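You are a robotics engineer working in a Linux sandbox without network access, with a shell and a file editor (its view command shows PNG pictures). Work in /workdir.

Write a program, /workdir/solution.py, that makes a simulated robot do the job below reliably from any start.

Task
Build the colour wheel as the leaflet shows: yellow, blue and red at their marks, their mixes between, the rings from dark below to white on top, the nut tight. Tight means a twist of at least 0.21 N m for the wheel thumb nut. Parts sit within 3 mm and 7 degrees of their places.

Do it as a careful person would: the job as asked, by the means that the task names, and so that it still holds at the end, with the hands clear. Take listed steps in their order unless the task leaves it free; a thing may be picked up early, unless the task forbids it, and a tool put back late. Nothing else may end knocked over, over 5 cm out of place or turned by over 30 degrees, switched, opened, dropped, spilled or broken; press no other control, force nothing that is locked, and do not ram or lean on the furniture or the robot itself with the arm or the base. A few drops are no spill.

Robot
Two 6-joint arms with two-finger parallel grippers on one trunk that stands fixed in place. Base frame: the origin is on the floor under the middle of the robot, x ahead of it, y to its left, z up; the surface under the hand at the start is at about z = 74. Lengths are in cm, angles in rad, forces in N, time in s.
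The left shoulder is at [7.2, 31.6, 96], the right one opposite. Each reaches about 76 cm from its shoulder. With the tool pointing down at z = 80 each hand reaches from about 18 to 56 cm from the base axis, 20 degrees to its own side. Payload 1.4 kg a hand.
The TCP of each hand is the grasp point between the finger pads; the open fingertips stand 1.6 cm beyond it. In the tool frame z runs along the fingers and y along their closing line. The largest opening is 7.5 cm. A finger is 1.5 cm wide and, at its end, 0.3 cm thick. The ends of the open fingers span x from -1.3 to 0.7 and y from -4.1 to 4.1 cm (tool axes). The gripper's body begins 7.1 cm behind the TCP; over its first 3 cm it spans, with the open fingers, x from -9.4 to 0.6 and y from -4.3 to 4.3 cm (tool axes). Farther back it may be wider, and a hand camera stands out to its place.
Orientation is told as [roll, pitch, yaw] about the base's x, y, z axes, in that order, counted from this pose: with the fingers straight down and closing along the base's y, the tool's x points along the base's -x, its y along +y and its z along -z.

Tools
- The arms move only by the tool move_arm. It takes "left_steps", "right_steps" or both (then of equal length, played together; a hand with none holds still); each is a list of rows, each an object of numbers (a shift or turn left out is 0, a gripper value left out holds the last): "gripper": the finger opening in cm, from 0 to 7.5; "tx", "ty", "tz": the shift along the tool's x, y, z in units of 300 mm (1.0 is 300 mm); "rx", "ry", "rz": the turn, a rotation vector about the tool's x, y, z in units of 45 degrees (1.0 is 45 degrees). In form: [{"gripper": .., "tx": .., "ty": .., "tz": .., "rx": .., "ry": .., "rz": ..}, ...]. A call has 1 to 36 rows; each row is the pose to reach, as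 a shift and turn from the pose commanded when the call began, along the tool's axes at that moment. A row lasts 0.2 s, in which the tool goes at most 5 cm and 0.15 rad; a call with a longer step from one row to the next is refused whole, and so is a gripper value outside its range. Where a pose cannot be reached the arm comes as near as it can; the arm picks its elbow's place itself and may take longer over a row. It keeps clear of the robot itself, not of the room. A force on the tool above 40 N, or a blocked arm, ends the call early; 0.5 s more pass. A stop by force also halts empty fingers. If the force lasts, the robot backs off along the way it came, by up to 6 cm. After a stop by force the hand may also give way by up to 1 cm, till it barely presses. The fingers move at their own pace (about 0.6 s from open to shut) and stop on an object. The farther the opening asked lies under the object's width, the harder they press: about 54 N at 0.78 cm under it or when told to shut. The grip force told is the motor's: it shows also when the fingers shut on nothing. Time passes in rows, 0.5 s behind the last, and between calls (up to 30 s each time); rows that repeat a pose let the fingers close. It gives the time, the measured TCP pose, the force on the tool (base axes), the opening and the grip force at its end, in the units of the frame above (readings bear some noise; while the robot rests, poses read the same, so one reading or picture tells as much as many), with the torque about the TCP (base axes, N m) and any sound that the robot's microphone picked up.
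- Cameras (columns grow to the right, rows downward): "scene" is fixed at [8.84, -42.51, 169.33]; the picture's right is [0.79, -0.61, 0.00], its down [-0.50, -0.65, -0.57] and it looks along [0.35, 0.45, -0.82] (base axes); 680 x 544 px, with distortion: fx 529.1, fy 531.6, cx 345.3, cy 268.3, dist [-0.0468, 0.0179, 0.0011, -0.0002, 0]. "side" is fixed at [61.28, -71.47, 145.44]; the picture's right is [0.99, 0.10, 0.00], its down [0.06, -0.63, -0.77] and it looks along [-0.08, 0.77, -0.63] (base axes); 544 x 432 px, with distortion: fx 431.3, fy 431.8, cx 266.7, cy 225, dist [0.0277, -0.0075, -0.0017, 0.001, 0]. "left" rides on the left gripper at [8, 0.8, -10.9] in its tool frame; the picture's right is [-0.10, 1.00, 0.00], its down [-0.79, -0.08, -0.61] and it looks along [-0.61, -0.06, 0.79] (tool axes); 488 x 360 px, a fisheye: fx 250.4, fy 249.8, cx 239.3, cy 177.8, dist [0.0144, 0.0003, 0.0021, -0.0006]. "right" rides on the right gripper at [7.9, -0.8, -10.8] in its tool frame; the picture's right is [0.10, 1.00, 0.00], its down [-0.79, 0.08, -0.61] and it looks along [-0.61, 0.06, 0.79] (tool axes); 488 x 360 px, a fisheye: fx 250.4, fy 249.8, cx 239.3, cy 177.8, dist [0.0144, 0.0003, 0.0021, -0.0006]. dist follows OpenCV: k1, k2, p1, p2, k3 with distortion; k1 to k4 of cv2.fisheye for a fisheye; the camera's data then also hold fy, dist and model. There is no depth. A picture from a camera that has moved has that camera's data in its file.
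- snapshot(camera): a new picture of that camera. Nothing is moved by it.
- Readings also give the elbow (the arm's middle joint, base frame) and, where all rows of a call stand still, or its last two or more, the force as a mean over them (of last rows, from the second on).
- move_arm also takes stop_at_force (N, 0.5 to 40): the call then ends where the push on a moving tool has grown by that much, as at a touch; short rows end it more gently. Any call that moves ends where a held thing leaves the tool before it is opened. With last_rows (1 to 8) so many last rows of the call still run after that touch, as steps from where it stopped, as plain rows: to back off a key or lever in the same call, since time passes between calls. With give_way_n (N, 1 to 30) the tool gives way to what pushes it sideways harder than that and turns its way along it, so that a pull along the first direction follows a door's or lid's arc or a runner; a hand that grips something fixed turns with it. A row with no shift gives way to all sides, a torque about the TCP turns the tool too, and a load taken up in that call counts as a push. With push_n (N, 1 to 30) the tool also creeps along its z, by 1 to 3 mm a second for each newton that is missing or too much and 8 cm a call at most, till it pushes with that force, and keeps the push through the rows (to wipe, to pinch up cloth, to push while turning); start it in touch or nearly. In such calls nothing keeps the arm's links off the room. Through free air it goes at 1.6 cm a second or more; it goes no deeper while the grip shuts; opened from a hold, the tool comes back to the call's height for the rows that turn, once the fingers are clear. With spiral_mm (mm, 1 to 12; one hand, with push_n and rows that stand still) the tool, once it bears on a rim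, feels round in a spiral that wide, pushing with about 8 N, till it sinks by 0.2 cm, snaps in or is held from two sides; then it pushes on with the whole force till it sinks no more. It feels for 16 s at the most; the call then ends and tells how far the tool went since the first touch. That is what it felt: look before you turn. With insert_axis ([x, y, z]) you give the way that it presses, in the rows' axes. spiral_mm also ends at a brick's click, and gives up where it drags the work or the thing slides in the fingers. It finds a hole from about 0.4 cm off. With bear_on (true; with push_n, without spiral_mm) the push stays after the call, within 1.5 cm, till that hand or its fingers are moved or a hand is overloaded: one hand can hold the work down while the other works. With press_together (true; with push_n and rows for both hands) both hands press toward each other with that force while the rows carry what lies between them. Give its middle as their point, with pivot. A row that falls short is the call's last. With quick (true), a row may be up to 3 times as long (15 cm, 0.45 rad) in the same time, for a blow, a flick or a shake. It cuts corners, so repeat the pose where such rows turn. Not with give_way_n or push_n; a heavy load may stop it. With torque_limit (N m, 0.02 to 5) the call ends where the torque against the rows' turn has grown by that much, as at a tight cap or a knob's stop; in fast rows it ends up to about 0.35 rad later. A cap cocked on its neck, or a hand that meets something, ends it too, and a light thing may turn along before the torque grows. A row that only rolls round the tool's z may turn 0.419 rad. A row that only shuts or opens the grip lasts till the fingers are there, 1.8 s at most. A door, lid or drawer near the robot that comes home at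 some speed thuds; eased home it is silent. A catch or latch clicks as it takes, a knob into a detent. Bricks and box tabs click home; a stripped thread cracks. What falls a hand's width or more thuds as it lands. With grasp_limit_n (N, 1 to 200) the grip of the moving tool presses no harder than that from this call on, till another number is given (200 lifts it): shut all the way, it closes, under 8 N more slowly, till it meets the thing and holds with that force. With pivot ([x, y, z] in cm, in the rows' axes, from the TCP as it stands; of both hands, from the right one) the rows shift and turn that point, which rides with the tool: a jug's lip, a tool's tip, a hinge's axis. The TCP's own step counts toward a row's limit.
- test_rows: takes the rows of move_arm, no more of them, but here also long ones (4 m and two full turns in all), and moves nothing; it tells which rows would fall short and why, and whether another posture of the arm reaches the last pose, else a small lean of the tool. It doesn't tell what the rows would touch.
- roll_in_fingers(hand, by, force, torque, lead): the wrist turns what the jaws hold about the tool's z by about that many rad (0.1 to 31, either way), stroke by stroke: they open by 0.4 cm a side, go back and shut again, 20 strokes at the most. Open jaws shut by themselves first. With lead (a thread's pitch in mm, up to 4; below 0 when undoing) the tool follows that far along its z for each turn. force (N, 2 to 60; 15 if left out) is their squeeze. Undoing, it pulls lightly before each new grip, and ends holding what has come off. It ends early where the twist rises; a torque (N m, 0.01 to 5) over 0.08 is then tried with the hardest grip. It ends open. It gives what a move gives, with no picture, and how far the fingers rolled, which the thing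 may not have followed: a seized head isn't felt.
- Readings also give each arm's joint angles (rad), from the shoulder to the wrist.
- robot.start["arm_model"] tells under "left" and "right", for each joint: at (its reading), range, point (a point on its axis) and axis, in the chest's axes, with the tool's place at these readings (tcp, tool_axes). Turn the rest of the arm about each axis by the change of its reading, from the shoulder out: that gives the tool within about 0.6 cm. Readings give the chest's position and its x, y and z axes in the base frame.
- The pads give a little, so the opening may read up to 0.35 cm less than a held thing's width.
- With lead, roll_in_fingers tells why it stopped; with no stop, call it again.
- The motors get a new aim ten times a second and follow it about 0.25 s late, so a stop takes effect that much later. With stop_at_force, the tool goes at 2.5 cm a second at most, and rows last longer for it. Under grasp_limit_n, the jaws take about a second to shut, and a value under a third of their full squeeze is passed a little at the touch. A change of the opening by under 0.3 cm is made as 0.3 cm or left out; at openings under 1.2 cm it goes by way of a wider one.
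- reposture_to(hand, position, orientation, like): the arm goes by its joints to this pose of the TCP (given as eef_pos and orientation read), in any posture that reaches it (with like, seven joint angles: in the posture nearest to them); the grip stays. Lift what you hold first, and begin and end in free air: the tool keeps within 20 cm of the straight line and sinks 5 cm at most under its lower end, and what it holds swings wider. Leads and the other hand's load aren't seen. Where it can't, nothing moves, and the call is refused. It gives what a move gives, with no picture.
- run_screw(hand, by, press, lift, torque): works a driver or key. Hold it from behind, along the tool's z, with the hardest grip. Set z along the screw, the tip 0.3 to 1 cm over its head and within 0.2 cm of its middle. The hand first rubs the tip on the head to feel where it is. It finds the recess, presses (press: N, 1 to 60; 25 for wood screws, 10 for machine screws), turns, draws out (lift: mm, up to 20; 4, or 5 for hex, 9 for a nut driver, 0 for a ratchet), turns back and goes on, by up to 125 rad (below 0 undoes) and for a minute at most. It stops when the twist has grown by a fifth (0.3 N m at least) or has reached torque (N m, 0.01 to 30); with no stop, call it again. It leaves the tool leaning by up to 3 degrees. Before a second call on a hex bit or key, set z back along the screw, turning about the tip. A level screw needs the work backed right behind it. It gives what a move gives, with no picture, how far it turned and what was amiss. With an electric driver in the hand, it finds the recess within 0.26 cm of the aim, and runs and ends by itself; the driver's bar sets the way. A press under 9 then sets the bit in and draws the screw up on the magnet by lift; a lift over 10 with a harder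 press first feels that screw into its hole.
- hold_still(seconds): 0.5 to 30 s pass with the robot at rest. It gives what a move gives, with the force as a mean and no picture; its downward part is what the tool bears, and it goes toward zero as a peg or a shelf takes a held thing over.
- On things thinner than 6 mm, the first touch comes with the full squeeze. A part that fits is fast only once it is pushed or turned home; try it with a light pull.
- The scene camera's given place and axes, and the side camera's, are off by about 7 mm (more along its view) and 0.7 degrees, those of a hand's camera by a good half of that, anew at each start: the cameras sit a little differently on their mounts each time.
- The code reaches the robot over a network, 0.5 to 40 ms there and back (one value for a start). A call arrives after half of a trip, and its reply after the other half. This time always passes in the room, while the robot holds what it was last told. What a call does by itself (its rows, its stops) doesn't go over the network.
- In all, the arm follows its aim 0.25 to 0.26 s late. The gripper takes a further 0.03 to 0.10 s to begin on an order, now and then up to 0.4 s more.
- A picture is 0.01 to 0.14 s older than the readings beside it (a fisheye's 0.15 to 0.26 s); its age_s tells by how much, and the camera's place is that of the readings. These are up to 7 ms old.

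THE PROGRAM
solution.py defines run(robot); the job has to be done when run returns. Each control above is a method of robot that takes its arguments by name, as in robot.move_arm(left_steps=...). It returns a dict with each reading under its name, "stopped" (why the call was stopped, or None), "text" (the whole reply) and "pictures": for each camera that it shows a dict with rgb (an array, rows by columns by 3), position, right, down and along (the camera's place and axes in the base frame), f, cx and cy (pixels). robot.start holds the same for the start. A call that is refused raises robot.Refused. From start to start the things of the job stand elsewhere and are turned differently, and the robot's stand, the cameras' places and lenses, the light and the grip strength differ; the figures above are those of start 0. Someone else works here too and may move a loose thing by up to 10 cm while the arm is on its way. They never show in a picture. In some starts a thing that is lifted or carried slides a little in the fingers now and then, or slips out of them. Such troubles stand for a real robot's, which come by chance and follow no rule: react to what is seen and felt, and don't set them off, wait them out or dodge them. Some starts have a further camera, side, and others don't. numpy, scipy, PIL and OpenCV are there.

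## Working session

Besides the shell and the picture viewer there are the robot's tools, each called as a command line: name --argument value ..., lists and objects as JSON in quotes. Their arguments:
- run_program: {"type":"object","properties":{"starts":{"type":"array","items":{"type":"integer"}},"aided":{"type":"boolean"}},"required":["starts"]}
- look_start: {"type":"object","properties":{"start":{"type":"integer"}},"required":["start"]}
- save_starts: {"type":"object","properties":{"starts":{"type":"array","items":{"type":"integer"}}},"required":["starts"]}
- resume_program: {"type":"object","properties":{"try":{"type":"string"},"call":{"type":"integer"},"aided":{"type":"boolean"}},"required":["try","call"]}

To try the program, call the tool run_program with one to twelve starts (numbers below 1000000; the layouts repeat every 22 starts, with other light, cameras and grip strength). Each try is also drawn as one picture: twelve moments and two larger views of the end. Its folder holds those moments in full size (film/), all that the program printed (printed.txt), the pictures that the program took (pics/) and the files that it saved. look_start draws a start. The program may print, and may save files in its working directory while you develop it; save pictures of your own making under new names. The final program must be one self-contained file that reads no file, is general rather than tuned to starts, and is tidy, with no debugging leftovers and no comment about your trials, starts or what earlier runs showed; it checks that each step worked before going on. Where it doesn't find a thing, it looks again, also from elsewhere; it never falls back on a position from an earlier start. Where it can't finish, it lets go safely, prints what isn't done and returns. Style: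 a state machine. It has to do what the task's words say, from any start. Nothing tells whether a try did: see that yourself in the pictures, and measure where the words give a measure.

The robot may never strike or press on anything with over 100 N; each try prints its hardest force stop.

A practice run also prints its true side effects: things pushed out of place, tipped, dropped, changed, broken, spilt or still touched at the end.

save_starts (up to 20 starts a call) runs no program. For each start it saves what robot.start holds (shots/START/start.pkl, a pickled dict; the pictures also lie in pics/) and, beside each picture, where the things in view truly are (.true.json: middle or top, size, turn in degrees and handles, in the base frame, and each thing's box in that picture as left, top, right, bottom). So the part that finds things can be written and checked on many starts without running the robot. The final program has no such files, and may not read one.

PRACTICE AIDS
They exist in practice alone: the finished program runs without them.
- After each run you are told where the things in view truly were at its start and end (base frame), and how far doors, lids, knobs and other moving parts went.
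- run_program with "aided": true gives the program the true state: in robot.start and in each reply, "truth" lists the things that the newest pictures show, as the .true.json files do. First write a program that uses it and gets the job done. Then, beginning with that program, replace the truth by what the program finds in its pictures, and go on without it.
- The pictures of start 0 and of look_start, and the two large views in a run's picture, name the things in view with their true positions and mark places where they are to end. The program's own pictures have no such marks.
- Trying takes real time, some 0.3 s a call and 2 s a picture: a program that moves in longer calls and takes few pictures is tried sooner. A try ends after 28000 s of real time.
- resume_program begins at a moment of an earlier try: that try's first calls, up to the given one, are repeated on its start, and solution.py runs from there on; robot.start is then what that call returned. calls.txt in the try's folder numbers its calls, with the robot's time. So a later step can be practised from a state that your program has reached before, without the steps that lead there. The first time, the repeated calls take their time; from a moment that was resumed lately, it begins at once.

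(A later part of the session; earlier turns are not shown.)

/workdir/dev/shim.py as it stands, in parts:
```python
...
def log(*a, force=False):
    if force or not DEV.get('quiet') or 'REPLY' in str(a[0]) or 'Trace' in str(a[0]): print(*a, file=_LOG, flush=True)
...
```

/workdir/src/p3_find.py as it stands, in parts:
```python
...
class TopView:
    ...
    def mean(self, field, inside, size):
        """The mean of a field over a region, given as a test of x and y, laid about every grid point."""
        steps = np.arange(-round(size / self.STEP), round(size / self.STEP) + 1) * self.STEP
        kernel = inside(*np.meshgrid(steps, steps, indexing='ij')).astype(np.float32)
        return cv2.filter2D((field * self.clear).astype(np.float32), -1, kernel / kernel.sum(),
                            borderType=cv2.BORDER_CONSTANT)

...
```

```bash
cd /workdir && awk '/S inspect vermilion/{f=1} f{print} /S fit_block vermilion/{exit}' runs/030_start15/log.txt | cut -c1-170; echo; awk '/S inspect magenta/{f=1} f{print} /S review/{exit}' runs/030_start9/log.txt | cut -c1-170
```

```text
S inspect vermilion c382 t991 a1 
  c383 l n31 at [67.39 38.36 87.53] miss [-0.09  0.14 -0.88 -0.21  0.87  0.22] op7.51 tw-0.05
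   #147 white 0.98/42 [-0.27 -0.09  0.12  0.36 -0.49 10.78] tilt1
   #148 vermilion 0.99/73 [-0.49 -0.04 -0.    0.   -0.    0.13] tilt0
S decide vermilion c384 t999 a1 
S drag vermilion c384 t999 a1 
   DRAG [71.22 35.47 76.1 ] tilt0 plan 9.1 ('left', 'lean40', 'roll37', 'room2.3', array([-6.72,  6.72,  0.  ]))
  c385 l n30 at [71.17 34.72 83.76] miss [ 0.25 -0.01  0.69 -0.19 -0.79  0.06] op0.00 tw0.00
   #149 vermilion 0.97/75 [ 0.22 -0.02  0.11  0.02 -1.35  0.41] 
  c387 l n11 at [71.31 34.63 79.95] miss [ 0.17 -0.08  0.58  0.15 -0.35 -0.18] op0.00 tw-0.05
  c388 l n11 at [71.16 34.56 79.46] miss [ 0.18 -0.23  0.66  0.15 -0.48 -0.22] op0.00 tw-0.03
  c389 l n5 at [71.19 34.67 78.68] miss [ 0.04 -0.03  0.2   0.01 -0.55  0.14] F [-0. -0. -2.] op0.00 tw-0.01
  c390 l n26 at [64.54 41.36 77.66] miss [ 0.11 -0.06 -0.82 -0.4  -0.38 -0.36] F [-0.71  0.71 -3.  ] op0.00 tw0.06
  c391 l n9 at [64.45 41.39 81.88] miss [-0.09  0.03 -0.79 -0.04  1.01  0.09] op0.00 tw0.02
S choose vermilion c391 t1029 a1 
S inspect vermilion c391 t1029 a2 
  c392 l n30 at [67.12 38.08 87.94] miss [-0.08 -0.07 -0.55 -0.    0.41 -0.38] op7.48 tw-0.03
   #150 white 0.91/40 [ 0.09  0.02 -0.03  0.28 -0.54 15.48] tilt1
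   #151 vermilion 0.09/6 [  0.05  -0.    -0.11  -0.03   0.03 -90.83] tilt0
   #152 vermilion 0.09/6 [  0.02  -0.    -0.06  -0.06   0.07 -90.52] tilt0
   #153 vermilion 0.09/6 [-0.02  0.   -0.05  1.63  1.27 89.35] 
   #154 vermilion 0.01/1 [ -0.15  -0.14   0.99 -35.06 -35.11 -83.38] tilt45
S choose vermilion c393 t1037 a2 
S survey vermilion c393 t1037 a3 
  c394 l n20 at [ 28.1   43.99 100.12] miss [ 0.1  -0.01  0.12  0.34 -0.3  -0.05] op7.48 tw0.03
   found {'vermilion': [66.0, 41.0], 'magenta': [66.0, -39.0], 'black': [62.0, -24.0], 'umber': [53.0, 16.0], 'ochre': [52.0, -43.0], 'sand': [44.0, 26.0], 'white': [63.0
S choose vermilion c395 t1045 a3 
S inspect vermilion c395 t1045 a4 
  c396 l n26 at [58.28 37.03 84.61] miss [-0.22  0.07 -0.21  0.11  0.6  -0.06] op7.48 tw-0.01
   #155 white 0.77/42 [-0.02 -0.03 -0.04  0.32 -0.04 -2.55] tilt0
   #156 vermilion 0.95/73 [-0.08  0.04 -0.22  0.55  0.19  0.41] tilt16
S decide vermilion c397 t1055 a4 
S pick vermilion c397 t1055 a4 left cost8.2 lean55 finalFalse op5.7 directFalse at[65.49 41.3  75.44] tilt16
  c398 l n31 at [65.52 41.03 81.08] miss [ 0.25 -0.02  0.56  0.01 -0.83 -0.2 ] op5.68 tw-0.03
   #157 vermilion 0.92/59 [ 0.11  0.17  0.05 -1.83  0.83 -0.09] 
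  c400 l n11 at [65.57 41.51 77.16] miss [ 0.17  0.24  0.38 -0.05 -0.34  0.3 ] op5.68 tw0.01
  c401 l n11 at [65.48 41.11 76.68] miss [ 0.25  0.08  0.28 -0.28 -0.31 -0.16] op5.68 tw-0.02
  c402 grip (0, 15) op3.86 12.4
  c403 l n6 at [64.87 41.06 77.85] miss [-0.38 -0.03 -1.16 -0.1   1.13 -0.  ] op3.86 tw0.01
   #158 vermilion 0.48/7 [-0.43  0.   -0.36 -0.14  6.33  0.19] 
   #159 vermilion 0.59/8 [-0.53  0.   -0.41 -0.37  3.43  0.49] 
S carry vermilion c404 t1078 a4 
S set_down vermilion c404 t1078 a4 
  c405 l n17 at [51.76 35.42 79.4 ] miss [-0.31  0.04 -0.72 -0.21  1.04 -0.03] op3.86 tw0.00
   #160 vermilion 0.74/14 [ 0.27 -0.03  0.03 -0.15 -3.16 -0.13] 
  c407 l n7 at [51.78 35.47 77.05] miss [-0.23 -0.11  0.    0.09  0.9  -0.05] F [-0.  -0.  -1.5] op3.86 tw0.01
   OVER [ -0.25  -0.08   0.28 -13.     0.89  -0.1 ]
  c408 l n1 at [51.79 35.58 77.14] miss [ 0.01  0.11  0.08 -0.02  0.    0.02] op3.86 tw-0.01
  c409 grip (5.359999999999999,) op5.37 0.2
  c410 l n7 at [51.73 35.47 80.24] miss [-0.02  0.01 -0.51 -0.06  0.76  0.08] op5.37 tw-0.02
S choose vermilion c410 t1093 a4 
S inspect vermilion c410 t1093 a5 
  c411 l n24 at [45.08 35.28 99.25] miss [ 0.06  0.05  0.08 -0.28 -0.4   0.3 ] op7.45 tw0.03
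   #161 vermilion 0.86/60 [ 0.09 -0.21 -0.11  0.61  0.29  1.05] tilt1
S decide vermilion c412 t1100 a5 
S pick vermilion c412 t1100 a5 left cost0.8 lean10 finalTrue op5.7 directTrue at[51.87 35.79 76.1 ] tilt0
  c413 l n21 at [52.17 35.9  81.29] miss [ 0.32 -0.03  0.15  0.24 -0.77 -0.47] op5.65 tw0.01
   #162 vermilion 0.95/64 [-0.1  -0.11  0.06 -0.47 -0.21 -1.03] 
  c415 l n11 at [51.83 36.1  77.53] miss [ 0.07  0.28  0.13  0.21 -0.4   0.35] op5.65 tw0.02
  c416 grip (0, 200) op3.83 49.7
  c417 l n6 at [51.71 36.13 80.  ] miss [-0.16  0.03 -0.48  0.07  0.77 -0.14] op3.83 tw0.00
   #163 vermilion 0.93/45 [ 0.02 -0.03 -0.01  0.17 -0.38 -0.01] 
S carry vermilion c418 t1114 a5 
S fit_block vermilion c418 t1114 a5 

S inspect magenta c405 t1057 a1 
  c406 l n16 at [ 27.62  44.21 100.06] miss [-0.38  0.21  0.06  0.89  0.47  0.05] op7.51 tw0.01
  c407 r n24 at [ 67.94 -22.89  88.21] miss [-0.17  0.08 -0.05  0.02  0.29  0.13] op7.47 tw-0.02
   #145 magenta 0.96/70 [ -0.72  -0.18  -0.02  -2.2  -25.58  -2.49] tilt0
S decide magenta c408 t1069 a1 
S drag magenta c408 t1069 a1 
   DRAG [ 70.92 -19.56  76.1 ] tilt0 plan 10.7 ('right', 'lean46', 'roll1', 'room2.1', array([-6.5,  0. ,  0. ]))
  c409 r n21 at [ 70.74 -19.66  83.53] miss [ 0.12 -0.02  0.38 -0.06 -0.4   0.06] op0.00 tw-0.01
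   #146 magenta 0.85/64 [ 0.06  0.    0.05  0.06 -0.23 -0.48] 
  c411 r n11 at [ 70.69 -19.64  79.82] miss [ 0.02 -0.01  0.42 -0.11 -0.51 -0.13] op0.00 tw0.01
  c412 r n12 at [ 70.6  -19.62  79.15] miss [-0.05  0.02  0.17 -0.21  0.21  0.07] op0.00 tw0.07
  c413 r n4 at [ 70.44 -19.67  77.91] miss [-0.23 -0.04 -0.59 -0.11  0.83  0.03] F [-0. -0. -2.] op0.00 tw0.07
  c414 r n19 at [ 64.67 -19.6   78.1 ] miss [ 0.49  0.04 -0.4   0.22 -1.48 -0.48] F [-1.  0. -3.] op0.00 tw0.05
  c415 r n9 at [ 64.52 -19.53  82.34] miss [-0.15  0.07 -0.76 -0.07  0.39  0.05] op0.00 tw0.05
S choose magenta c415 t1095 a1 
S inspect magenta c415 t1095 a2 
  c416 r n11 at [ 61.8  -19.94  88.  ] miss [ 0.18  0.15 -0.04  0.26 -0.35  0.02] op7.51 tw-0.03
   #147 magenta 0.91/69 [ 0.75 -0.03 -0.05 -0.31 -0.55 -1.68] tilt1
S decide magenta c417 t1099 a2 
S pick magenta c417 t1099 a2 right cost6.3 lean40 finalFalse op6.9 directFalse at[ 65.72 -19.55  76.1 ] tilt0
  c418 r n7 at [ 66.48 -19.92  81.21] miss [-0.06 -0.12  0.01 -0.07  0.52 -0.05] op6.88 tw-0.05
   #148 magenta 0.91/73 [-0.19 -0.09 -0.02 -0.2  -0.42  0.34] 
  c420 r n11 at [ 66.4  -19.81  77.62] miss [ 0.05  0.06  0.24  0.32 -0.38 -0.05] op6.88 tw0.02
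  c421 grip (0, 15) op5.00 15.2
  c422 r n6 at [ 66.07 -19.81  79.44] miss [-0.3  -0.04 -1.12 -0.2   1.07 -0.05] op5.00 tw0.03
   #149 magenta 0.70/45 [-0.12 -0.01 -0.13 -0.28  0.23 -0.35] 
S carry magenta c423 t1113 a2 
S set_down magenta c423 t1113 a2 
  c424 r n27 at [31.56 -4.02 78.87] miss [-0.32 -0.2  -0.4  -0.39  0.47 -0.3 ] op5.00 tw0.03
   #150 magenta 0.73/48 [ 0.04 -0.01 -0.04 -0.12  0.32 -0.1 ] 
  c426 r n8 at [31.76 -3.75 76.24] miss [-0.14  0.03  0.28  0.42 -0.28 -0.05] F [-0.  -0.  -1.5] op5.00 tw0.05
   OVER [-0.09  0.11 -0.03  0.22 -0.45 -0.05]
  c427 r n1 at [31.73 -3.78 76.22] miss [-0.03 -0.04 -0.03 -0.    0.   -0.  ] op5.00 tw0.03
  c428 grip (6.5,) op6.51 0.1
  c429 r n7 at [31.76 -3.73 79.84] miss [ 0.1   0.12  0.17  0.3  -0.3  -0.06] op6.51 tw0.03
S choose magenta c429 t1129 a2 
S inspect magenta c429 t1129 a3 
  c430 r n13 at [29.91 -4.96 87.1 ] miss [-0.03 -0.04 -0.11  0.14 -0.24  0.5 ] op7.51 tw0.04
   #151 magenta 0.71/55 [-0.05  0.26  0.01 -0.   -0.4  -0.88] tilt0
S decide magenta c431 t1133 a3 
S pick magenta c431 t1133 a3 left cost0.6 lean10 finalTrue op5.7 directTrue at[30.78 -3.73 74.9 ] tilt0
  c432 r n23 at [ 22.7  -51.11 100.26] miss [-0.3  -0.11  0.26 -0.99  0.49 -0.2 ] op7.51 tw0.03
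  c433 l n26 at [30.59 -3.69 79.69] miss [-0.12 -0.07 -0.26 -0.03 -0.04 -0.17] op5.70 tw-0.02
   #152 magenta 0.86/63 [-0.1  -0.09  0.08  0.07 -0.88 -0.12] 
  c435 l n11 at [30.59 -3.87 76.2 ] miss [-0.02 -0.17 -0.02  0.08 -0.07  0.  ] op5.70 tw-0.03
  c436 grip (0, 200) op3.81 56.0
  c437 l n6 at [30.49 -3.74 78.55] miss [-0.1   0.13 -0.65  0.71  0.35  0.09] op3.81 tw-0.02
   #153 magenta 0.77/42 [-0.06 -0.01 -0.03 -0.08 -1.17  0.04] 
S carry magenta c438 t1154 a3 
S fit_block magenta c438 t1154 a3 
  c439 l n29 at [38.61 17.36 83.48] miss [ 0.01 -0.09 -0.21  0.31  0.36 -0.16] op3.81 tw-0.02
  c440 l n11 at [38.43 17.44 80.97] miss [-0.17 -0.01 -0.22  0.48  0.07  0.1 ] op3.81 tw-0.02
   #154 magenta 0.93/49 [ 0.13  0.   -0.13  0.05  1.17 -0.05] 
   #155 wheel 0.66/244 [ 0.05  0.03  0.15  0.32  0.17 -0.03] 
   MISS [0.17 0.31 1.89 0.99 0.04 0.17]
  c442 l n11 at [38.76 17.53 80.88] miss [-0.16 -0.02  0.72  0.16  0.39 -0.18] op3.81 tw0.02
   OVER [-0.02  0.01  1.79  0.45 -0.03 -0.29]
  c443 l n5 at [38.77 17.55 80.87] miss [-0.14 -0.    0.72  0.25  0.35 -0.11] F [-0.  -0.  -2.5] op3.81 tw-0.02
   OVER [-0.02 -0.01  1.79  0.36 -0.06 -0.22]
  c444 l n7 at [38.68 17.62 80.86] miss [ 0.45 -0.52  0.7  -0.32 -1.26 -0.1 ] F [-0.  -0.  -2.5] op3.81 tw0.04
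   OVER [ 0.06 -0.02  1.78 -0.27  1.53 -0.21]
  c445 l n7 at [38.77 17.53 80.82] miss [-0.6   0.37  0.66  1.4   1.08 -0.65] F [-0.  -0.  -2.5] op3.81 tw0.05
   OVER [-0.   -0.01  1.73 -0.03 -1.36 -0.76]
  c446 l n5 at [38.57 17.59 82.63] miss [-0.2   0.06 -0.19  0.22  0.6  -0.  ] op3.81 tw0.00
  c447 l n11 at [38.81 17.45 81.39] miss [-0.11 -0.1  -0.12  0.43  0.01  0.15] op3.81 tw-0.04
   #156 magenta 0.82/47 [-0.04  0.01  0.05 -0.04 -0.54 -0.02] 
   #157 wheel 0.65/252 [-0.02  0.03  0.13  0.39  0.07  0.  ] 
   MISS [-0.14 -0.01  2.29 -0.42  0.01  0.07]
  c449 l n11 at [38.76 17.77 80.56] miss [-0.21 -0.06  0.5  -0.06  0.35  0.16] op3.81 tw-0.02
   OVER [ 0.1  -0.2   1.46  0.59  0.07  0.01]
  c450 l n5 at [38.74 17.76 80.49] miss [-0.23 -0.06  0.43  0.08  0.4   0.25] F [-0.  -0.  -2.5] op3.81 tw-0.01
   OVER [ 0.12 -0.18  1.39  0.52 -0.05  0.1 ]
  c451 l n6 at [38.68 17.86 80.44] miss [ 0.39 -0.56  0.38 -0.27 -0.61  0.23] F [-0.  -0.  -2.5] op3.81 tw0.04
   OVER [ 0.21 -0.23  1.35  0.12  0.94  0.08]
  c452 l n6 at [38.68 17.78 80.49] miss [-0.75  0.34  0.44  0.72  1.66 -0.22] F [-0.  -0.  -2.5] op3.81 tw0.02
   OVER [ 0.2  -0.14  1.4   0.86 -1.43 -0.38]
  c453 l n5 at [38.51 17.69 82.3 ] miss [-0.16 -0.09 -0.19  0.45  0.81 -0.27] op3.81 tw0.00
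  c454 l n11 at [38.79 17.5  81.22] miss [-0.02 -0.14 -0.19 -0.04  0.08  0.15] op3.81 tw0.00
   #158 magenta 0.87/49 [-0.03 -0.01  0.03 -0.04 -0.04  0.06] 
   #159 wheel 0.66/248 [ 0.02 -0.06  0.15  0.23  0.11 -0.02] 
   MISS [-0.05 -0.08  2.09  0.21  0.14 -0.04]
  c456 l n11 at [38.52 17.27 80.9 ] miss [-0.04 -0.15  0.73  0.25  0.18 -0.25] op3.81 tw-0.03
   OVER [ 0.01  0.27  1.77 -0.15 -0.27 -0.41]
  c457 l n5 at [38.47 17.34 80.87] miss [-0.09 -0.08  0.69  0.21  0.32 -0.12] F [-0.  -0.  -2.5] op3.77 tw-0.04
   OVER [ 0.09  0.25  1.73 -0.03 -0.35 -0.28]
  c458 l n7 at [38.4  17.44 80.93] miss [ 0.52 -0.58  0.75 -0.46 -1.13  0.02] F [-0.  -0.  -2.5] op3.77 tw0.02
   OVER [ 0.18  0.22  1.8  -0.47  1.18 -0.12]
  c459 l n7 at [38.55 17.22 80.89] miss [-0.46  0.19  0.72  0.77  0.94 -0.5 ] F [-0.  -0.  -2.5] op3.77 tw-0.01
   OVER [-0.03  0.29  1.76 -0.05 -1.19 -0.65]
  c460 l n5 at [38.39 17.26 82.63] miss [-0.16  0.04 -0.25  0.09  0.24 -0.  ] op3.77 tw-0.03
  c461 l n11 at [38.69 17.47 81.43] miss [-0.03 -0.14 -0.09  0.02  0.14 -0.1 ] op3.77 tw-0.05
   #160 magenta 0.87/49 [-0.01  0.    0.01 -0.01 -0.05  0.08] 
   #161 wheel 0.68/259 [-0.01  0.02  0.14  0.39  0.09 -0.14] 
   MISS [-0.01  0.02  2.28  0.07 -0.02 -0.19]
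  c463 l n11 at [38.29 17.68 80.52] miss [-0.25 -0.12  0.43  0.08  0.54  0.1 ] op3.77 tw0.00
   OVER [ 0.43  0.14  1.37  0.23 -0.34  0.19]
  c464 l n5 at [38.33 17.76 80.51] miss [-0.21 -0.04  0.42  0.17  0.49  0.29] F [-0.  -0.  -2.5] op3.77 tw-0.03
   OVER [ 0.45  0.05  1.37  0.12 -0.37  0.38]
  c465 l n6 at [38.33 17.77 80.49] miss [ 0.47 -0.61  0.4  -0.67 -1.3  -0.17] F [-0.  -0.  -2.5] op3.77 tw0.03
   OVER [ 0.42  0.02  1.35 -0.42  1.54 -0.06]
  c466 l n6 at [38.32 17.76 80.47] miss [-0.67  0.36  0.38  0.8   1.62 -0.49] F [-0.  -0.  -2.5] op3.77 tw0.01
   OVER [ 0.49  0.06  1.32  0.39 -1.63 -0.41]
  c467 l n5 at [38.17 17.56 82.37] miss [-0.15 -0.2  -0.1   0.27  0.3  -0.59] op3.77 tw-0.04
  c468 l n11 at [38.65 17.53 81.24] miss [-0.08 -0.1  -0.19  0.14  0.17  0.32] op3.77 tw0.02
   #162 magenta 0.89/49 [-0.01 -0.    0.01 -0.02 -0.07  0.05] 
   #163 wheel 0.68/250 [0.02 0.01 0.11 0.36 0.13 0.2 ] 
   MISS [ 0.06 -0.02  2.12 -0.18 -0.12  0.17]
  c470 l n11 at [39.   17.38 80.57] miss [ 0.05 -0.03  0.41  0.4   0.32  0.33] op3.77 tw-0.02
   OVER [-0.3  -0.13  1.45 -0.1  -0.29  0.01]
  c471 l n4 at [38.88 17.4  80.46] miss [-0.06 -0.02  0.3   0.51  0.54  0.19] F [-0.  -0.  -2.5] op3.77 tw0.03
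   OVER [-0.2  -0.06  1.34 -0.03 -0.52 -0.13]
  c472 l n6 at [38.86 17.45 80.51] miss [ 0.59 -0.55  0.33 -0.3  -1.4   0.01] F [-0.  -0.  -2.5] op3.77 tw0.06
   OVER [-0.18 -0.1   1.38 -0.7   1.47 -0.3 ]
  c473 l n6 at [38.89 17.33 80.45] miss [-0.51  0.3   0.29  1.11  1.07 -0.44] F [-0.  -0.  -2.5] op3.77 tw0.00
   OVER [-0.24 -0.02  1.33 -0.14 -1.32 -0.77]
  c474 l n5 at [38.84 17.28 82.13] miss [-0.05 -0.05 -0.32  0.16  0.43 -0.23] op3.77 tw-0.01
  c475 l n11 at [38.82 17.53 81.4 ] miss [ 0.06 -0.05 -0.12  0.26  0.27  0.18] op3.77 tw-0.01
   #164 magenta 0.88/49 [-0.01  0.    0.02  0.01 -0.09  0.06] 
   #165 wheel 0.69/260 [0.06 0.03 0.13 0.48 0.   0.08] 
   MISS [-0.04 -0.1   2.24  0.07 -0.18 -0.27]
  c477 l n11 at [38.85 17.81 80.89] miss [-0.11 -0.06  0.76  0.2   0.51  0.12] op3.77 tw0.03
   OVER [ 0.12 -0.33  1.73  0.19 -0.14 -0.07]
  c478 l n6 at [38.88 17.87 80.88] miss [-0.08  0.    0.76  0.29  0.47  0.25] F [-0.  -0.  -2.5] op3.77 tw0.01
   OVER [ 0.14 -0.4   1.72  0.1  -0.17  0.07]
  c479 l n7 at [38.79 17.92 80.95] miss [ 0.52 -0.54  0.82 -0.39 -1.6  -0.26] F [-0.  -0.  -2.5] op3.77 tw0.02
   OVER [ 0.19 -0.39  1.79 -0.74  1.84 -0.43]
  c480 l n7 at [38.83 17.89 80.88] miss [-0.58  0.41  0.75  1.    1.02 -0.21] F [-0.  -0.  -2.5] op3.77 tw0.03
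   OVER [ 0.2  -0.39  1.71 -0.07 -1.05 -0.4 ]
  c481 l n5 at [38.75 17.77 82.56] miss [-0.09 -0.13 -0.32  0.11 -0.08  0.04] op3.77 tw-0.06
  c482 l n11 at [38.62 17.46 81.25] miss [-0.05 -0.07 -0.22  0.18  0.11 -0.03] op3.77 tw-0.02
   #166 magenta 0.91/49 [-0.04 -0.    0.03 -0.09 -0.69  0.13] 
   #167 wheel 0.69/249 [-0.07  0.01  0.11  0.33  0.2  -0.21] 
   MISS [ 0.01  0.04  2.09 -0.98  0.11 -0.12]
  c484 l n11 at [38.22 17.07 80.87] miss [-0.2  -0.16  0.64  0.36  0.4  -0.07] op3.77 tw-0.02
   OVER [ 0.06  0.62  1.71  0.06 -0.33 -0.03]
  c485 l n5 at [38.25 17.22 80.84] miss [-0.17 -0.    0.6   0.1   0.5   0.25] F [-0.  -0.  -2.5] op3.77 tw-0.03
   OVER [ 0.13  0.49  1.68  0.32 -0.24  0.29]
  c486 l n6 at [38.18 17.31 80.88] miss [ 0.44 -0.51  0.64 -0.51 -1.01  0.23] F [-0.  -0.  -2.5] op3.77 tw0.10
   OVER [ 0.21  0.46  1.71 -0.21  1.3   0.27]
  c487 l n7 at [38.36 17.15 80.87] miss [-0.51  0.32  0.63  0.57  1.43 -0.25] F [-0.  -0.  -2.5] op3.77 tw0.00
   OVER [ 0.02  0.47  1.7   0.57 -1.25 -0.21]
  c488 l n5 at [38.41 17.16 82.7 ] miss [ 0.05  0.01 -0.17  0.14 -0.07 -0.02] op3.77 tw0.07
  c489 l n11 at [38.6  17.72 81.42] miss [-0.11  0.15 -0.17  0.39  0.45  0.43] op3.77 tw-0.03
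   #168 magenta 0.90/48 [-0.03  0.01  0.06 -0.01  0.04  0.01] 
   #169 wheel 0.68/260 [0.06 0.04 0.13 0.4  0.07 0.1 ] 
   MISS [ 0.23 -0.12  2.17  0.24 -0.45  0.35]
S regrasp magenta c490 t1292 a3 
S choose magenta c490 t1292 a3 
S carry magenta c490 t1292 a4 
S set_down magenta c490 t1292 a4 
  c492 l n32 at [30.8  -4.02 78.98] miss [-0.17 -0.09 -0.19 -0.   -0.01  0.11] op3.77 tw0.00
   #170 magenta 0.79/42 [ 0.03 -0.01 -0.07  0.04 -0.05 -0.15] 
  c494 l n9 at [30.77 -3.74 76.24] miss [-0.23  0.22  0.45  0.7   0.36  0.65] F [-0.  -0.  -1.5] op3.77 tw-0.01
   OVER [-0.06  0.32  0.15  0.78 -0.11  0.65]
  c495 l n1 at [30.8  -3.77 76.32] miss [ 0.03 -0.03  0.07 -0.1  -0.09 -0.15] op3.77 tw-0.01
  c496 grip (5.27,) op5.29 0.1
  c497 l n7 at [30.82 -3.47 79.14] miss [ 0.06  0.23 -0.5   0.72  0.52  0.31] op5.29 tw-0.02
S choose magenta c497 t1310 a4 
S inspect magenta c497 t1310 a5 
  c498 l n26 at [27.88 44.07 99.93] miss [-0.12  0.07 -0.07  0.63  0.28  1.48] op7.47 tw0.05
  c499 r n23 at [29.8  -4.89 87.14] miss [-0.11 -0.17 -0.07  0.02  0.49 -0.31] op7.51 tw-0.01
   #171 magenta 0.74/54 [ 0.02  0.04  0.01  0.09 -0.43  0.78] tilt0
S decide magenta c500 t1323 a5 
S pick magenta c500 t1323 a5 left cost0.7 lean20 finalTrue op5.7 directTrue at[30.82 -3.76 74.9 ] tilt0
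  c501 r n23 at [ 22.73 -51.15 100.02] miss [-0.27 -0.15  0.02 -0.77  0.62  0.03] op7.51 tw0.00
  c502 l n26 at [30.54 -3.49 79.95] miss [-0.11  0.05 -0.07  0.26 -0.04 -0.01] op5.70 tw0.00
   #172 magenta 0.90/65 [-0.05 -0.12  0.13 -0.66 -0.72 -0.16] 
  c504 l n11 at [30.73 -3.7  76.4 ] miss [ 0.12 -0.04  0.05  0.16 -0.05  0.28] op5.70 tw-0.03
  c505 grip (0, 200) op3.81 56.2
  c506 l n6 at [30.52 -3.64 78.96] miss [-0.21  0.06 -0.44  0.69  0.33 -0.14] op3.81 tw-0.01
   #173 magenta 0.64/36 [0.05 0.01 0.   0.16 0.75 0.03] 
   #174 magenta 0.66/37 [ 0.06 -0.02  0.01  1.17  0.85  0.37] 
S carry magenta c507 t1345 a5 
S fit_block magenta c507 t1345 a5 
  c508 l n28 at [38.51 17.42 83.72] miss [-0.15 -0.03 -0.18  0.24  0.4  -0.3 ] op3.81 tw-0.02
  c509 l n11 at [38.64 17.39 81.31] miss [-0.02 -0.06 -0.09 -0.08  0.02 -0.23] op3.81 tw-0.01
   #175 magenta 0.82/44 [-0.02 -0.01  0.04 -0.05 -0.73  0.27] 
   #176 wheel 0.65/258 [-0.07 -0.09  0.06  0.43  0.12 -0.01] 
   MISS [-0.01 -0.1   1.97 -0.4   0.25 -0.47]
  c511 l n11 at [38.44 17.26 81.12] miss [-0.16 -0.13  0.84  0.05  0.32 -0.31] op3.81 tw-0.05
   OVER [ 0.07  0.14  1.78  0.1  -0.31 -0.07]
  c512 l n6 at [38.5  17.35 81.13] miss [-0.1  -0.03  0.85  0.18  0.19 -0.2 ] F [-0.  -0.  -2.5] op3.81 tw-0.04
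   OVER [ 0.08  0.03  1.79 -0.09 -0.3   0.03]
  c513 l n7 at [38.41 17.44 81.09] miss [ 0.49 -0.53  0.81 -0.5  -1.05  0.21] F [-0.  -0.  -2.5] op3.81 tw0.01
   OVER [ 0.17  0.01  1.75 -0.38  1.08  0.45]
  c514 l n7 at [38.57 17.31 81.12] miss [-0.48  0.31  0.84  0.66  1.27  0.03] F [-0.  -0.  -2.5] op3.81 tw-0.01
   OVER [ 0.03  0.03  1.78  0.26 -1.43  0.26]
  c515 l n5 at [38.47 17.27 82.94] miss [-0.1  -0.04 -0.18  0.2   0.43 -0.1 ] op3.81 tw-0.01
  c516 l n11 at [38.58 17.4  81.61] miss [-0.02  0.01 -0.02 -0.07  0.12  0.36] op3.81 tw-0.04
   #177 magenta 0.78/45 [-0.   -0.01  0.    0.11  0.77  0.05] 
   #178 wheel 0.69/260 [0.05 0.07 0.08 0.39 0.09 0.15] 
   MISS [ 0.03  0.01  2.25  0.82 -0.03  0.37]
  c518 l n11 at [38.67 17.37 80.23] miss [-0.11 -0.18  0.    0.01  0.14 -0.12] op3.81 tw-0.02
   OVER [-0.06 -0.04  0.87 -0.06 -0.06 -0.48]
  c519 l n5 at [38.6  17.42 79.34] miss [-0.07  0.05  0.18  0.18  0.3   0.27] F [-0. -0. -2.] op3.81 tw-0.02
  c520 l n1 at [38.6  17.42 79.33] miss [-0.    0.   -0.01 -0.01 -0.01 -0.  ] op3.81 tw-0.01
  c521 grip (4.51,) op4.51 0.1
  c522 l n7 at [38.62 17.42 82.63] miss [ 0.05 -0.01 -0.13  0.09 -0.12  0.14] op4.51 tw-0.05
S check magenta c522 t1387 a5 
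   #179 magenta 0.75/48 [ 0.08 -0.09 -0.08 -0.66  0.13  1.04] 
   #180 wheel 0.62/265 [ 0.07 -0.12  0.05  0.39 -0.03 -0.07] 
S choose magenta c523 t1387 a5 
S review black c523 t1387 a1 
```

```bash
cd /workdir && cat > dev/t63.py <<'E'
# insertion statistics: tries per part, and what the rubs did
import sys,glob,re,collections,numpy as np
tries=collections.defaultdict(list);rub=collections.Counter()
for f in sorted(glob.glob(f'/workdir/runs/{sys.argv[1]}/log.txt')):
    cur=None;seq=[];out=collections.OrderedDict()
    for l in open(f):
        if l.startswith('S '):
            s=l.split();cur=s[2] if s[1] in('fit_block','fit_ring','fit_nut') else None
        elif cur and 'MISS' in l: out.setdefault(cur,[]).append([])
        elif cur and 'OVER' in l: out[cur][-1].append([float(x) for x in re.findall(r'-?\d+\.\d*',l)][:3])
    print(f.split('/')[-2],{k:sum(bool(x) for x in v) for k,v in out.items() if sum(bool(x) for x in v)>1})
    for k,v in out.items():
        v=[x for x in v if x];tries[k].append(len(v))
        if k in 'black umber ochre sand white nut'.split(): continue
        for x in v: rub[('top' if x[0][2]>1.6 else 'peg' if x[0][2]>0.97 else 'in',len(x),'in' if x[-1][2]<0.97 else 'out')]+=1
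print({k:round(np.mean(v),1) for k,v in tries.items()});print(sorted(rub.items()))
E
python dev/t63.py '030_*'; python dev/t63.py '02[12]_*'
```

```text
030_start10 {'lime': 2, 'magenta': 6}
030_start15 {'indigo': 8}
030_start16 {'amber': 5}
030_start7 {'lime': 6}
030_start8 {'lime': 4}
030_start9 {'teal': 4, 'vermilion': 2, 'magenta': 9}
{'red': np.float64(1.0), 'blue': np.float64(1.0), 'yellow': np.float64(1.0), 'orange': np.float64(1.0), 'violet': np.float64(1.0), 'green': np.float64(1.0), 'indigo': np.float64(2.2), 'teal': np.float64(1.5), 'lime': np.float64(2.5), 'amber': np.float64(1.7), 'vermilion': np.float64(1.2), 'magenta': np.float64(3.2), 'black': np.float64(1.0), 'umber': np.float64(1.0), 'ochre': np.float64(1.0), 'sand': np.float64(1.0), 'white': np.float64(1.0), 'nut': np.float64(1.0)}
[(('in', 1, 'in'), 40), (('in', 1, 'out'), 3), (('in', 2, 'in'), 1), (('peg', 2, 'in'), 16), (('peg', 3, 'in'), 3), (('peg', 4, 'in'), 1), (('peg', 4, 'out'), 9), (('top', 2, 'in'), 1), (('top', 3, 'in'), 7), (('top', 4, 'out'), 28)]
021_start0 {'red': 2, 'orange': 3, 'green': 2, 'magenta': 3, 'nut': 2}
021_start21 {'lime': 5, 'black': 2, 'sand': 2}
021_start3 {'orange': 2}
021_start4 {'blue': 2, 'amber': 4, 'vermilion': 26, 'umber': 3}
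022_start24 {}
022_start27 {'teal': 13, 'vermilion': 7, 'magenta': 3}
022_start28 {}
022_start3 {'indigo': 2, 'lime': 2, 'magenta': 2}
022_start34 {'teal': 2, 'amber': 3, 'magenta': 7}
022_start35 {}
022_start36 {}
022_start43 {'green': 2, 'amber': 3}
{'red': np.float64(1.1), 'blue': np.float64(1.1), 'yellow': np.float64(1.0), 'orange': np.float64(1.3), 'violet': np.float64(1.0), 'green': np.float64(1.2), 'indigo': np.float64(1.1), 'teal': np.float64(2.9), 'lime': np.float64(1.7), 'amber': np.float64(2.0), 'vermilion': np.float64(5.4), 'magenta': np.float64(2.6), 'black': np.float64(1.1), 'umber': np.float64(1.3), 'ochre': np.float64(1.0), 'sand': np.float64(1.1), 'white': np.float64(1.0), 'nut': np.float64(1.1)}
[(('in', 1, 'in'), 71), (('peg', 2, 'in'), 23), (('peg', 2, 'out'), 21), (('peg', 3, 'in'), 5), (('peg', 4, 'in'), 1), (('peg', 6, 'out'), 13), (('top', 2, 'in'), 1), (('top', 2, 'out'), 19), (('top', 5, 'in'), 2), (('top', 6, 'in'), 1), (('top', 6, 'out'), 21)]
```

```bash
cd /workdir && ls && wc -l src/*.py && cat mk.sh && ls runs | tail -20
```

```text
dev
mk.sh
pics
runs
shots
solution.py
src
src_021
src_022
src_030
src_old1
start0
v
  217 src/p1_geom.py
  311 src/p2_shapes.py
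  213 src/p3_find.py
  217 src/p4_arm.py
  364 src/p5_plan.py
  626 src/p6_job.py
 1948 total
#!/bin/bash
# mk.sh [config file]: builds solution.py with the dev shim
cd /workdir; python - "$@" <<'P'
import sys,glob
s=''.join(open(f).read() for f in sorted(glob.glob('src/p[0-9]*.py')))
if sys.argv[1:]!=['final']: s+=open('dev/shim.py').read().replace('#CONFIG#',open(sys.argv[1]).read() if sys.argv[1:] else '')
compile(s,'s','exec');open('solution.py','w').write(s)
P
023_start27
024_start28
025_start28
026_start28
027_start24
028_start35
029_start28
030_start10
030_start15
030_start16
030_start7
030_start8
030_start9
031_start7
032_start9
033_start16
034_start7
035_start7
036_start9
037_start16
```

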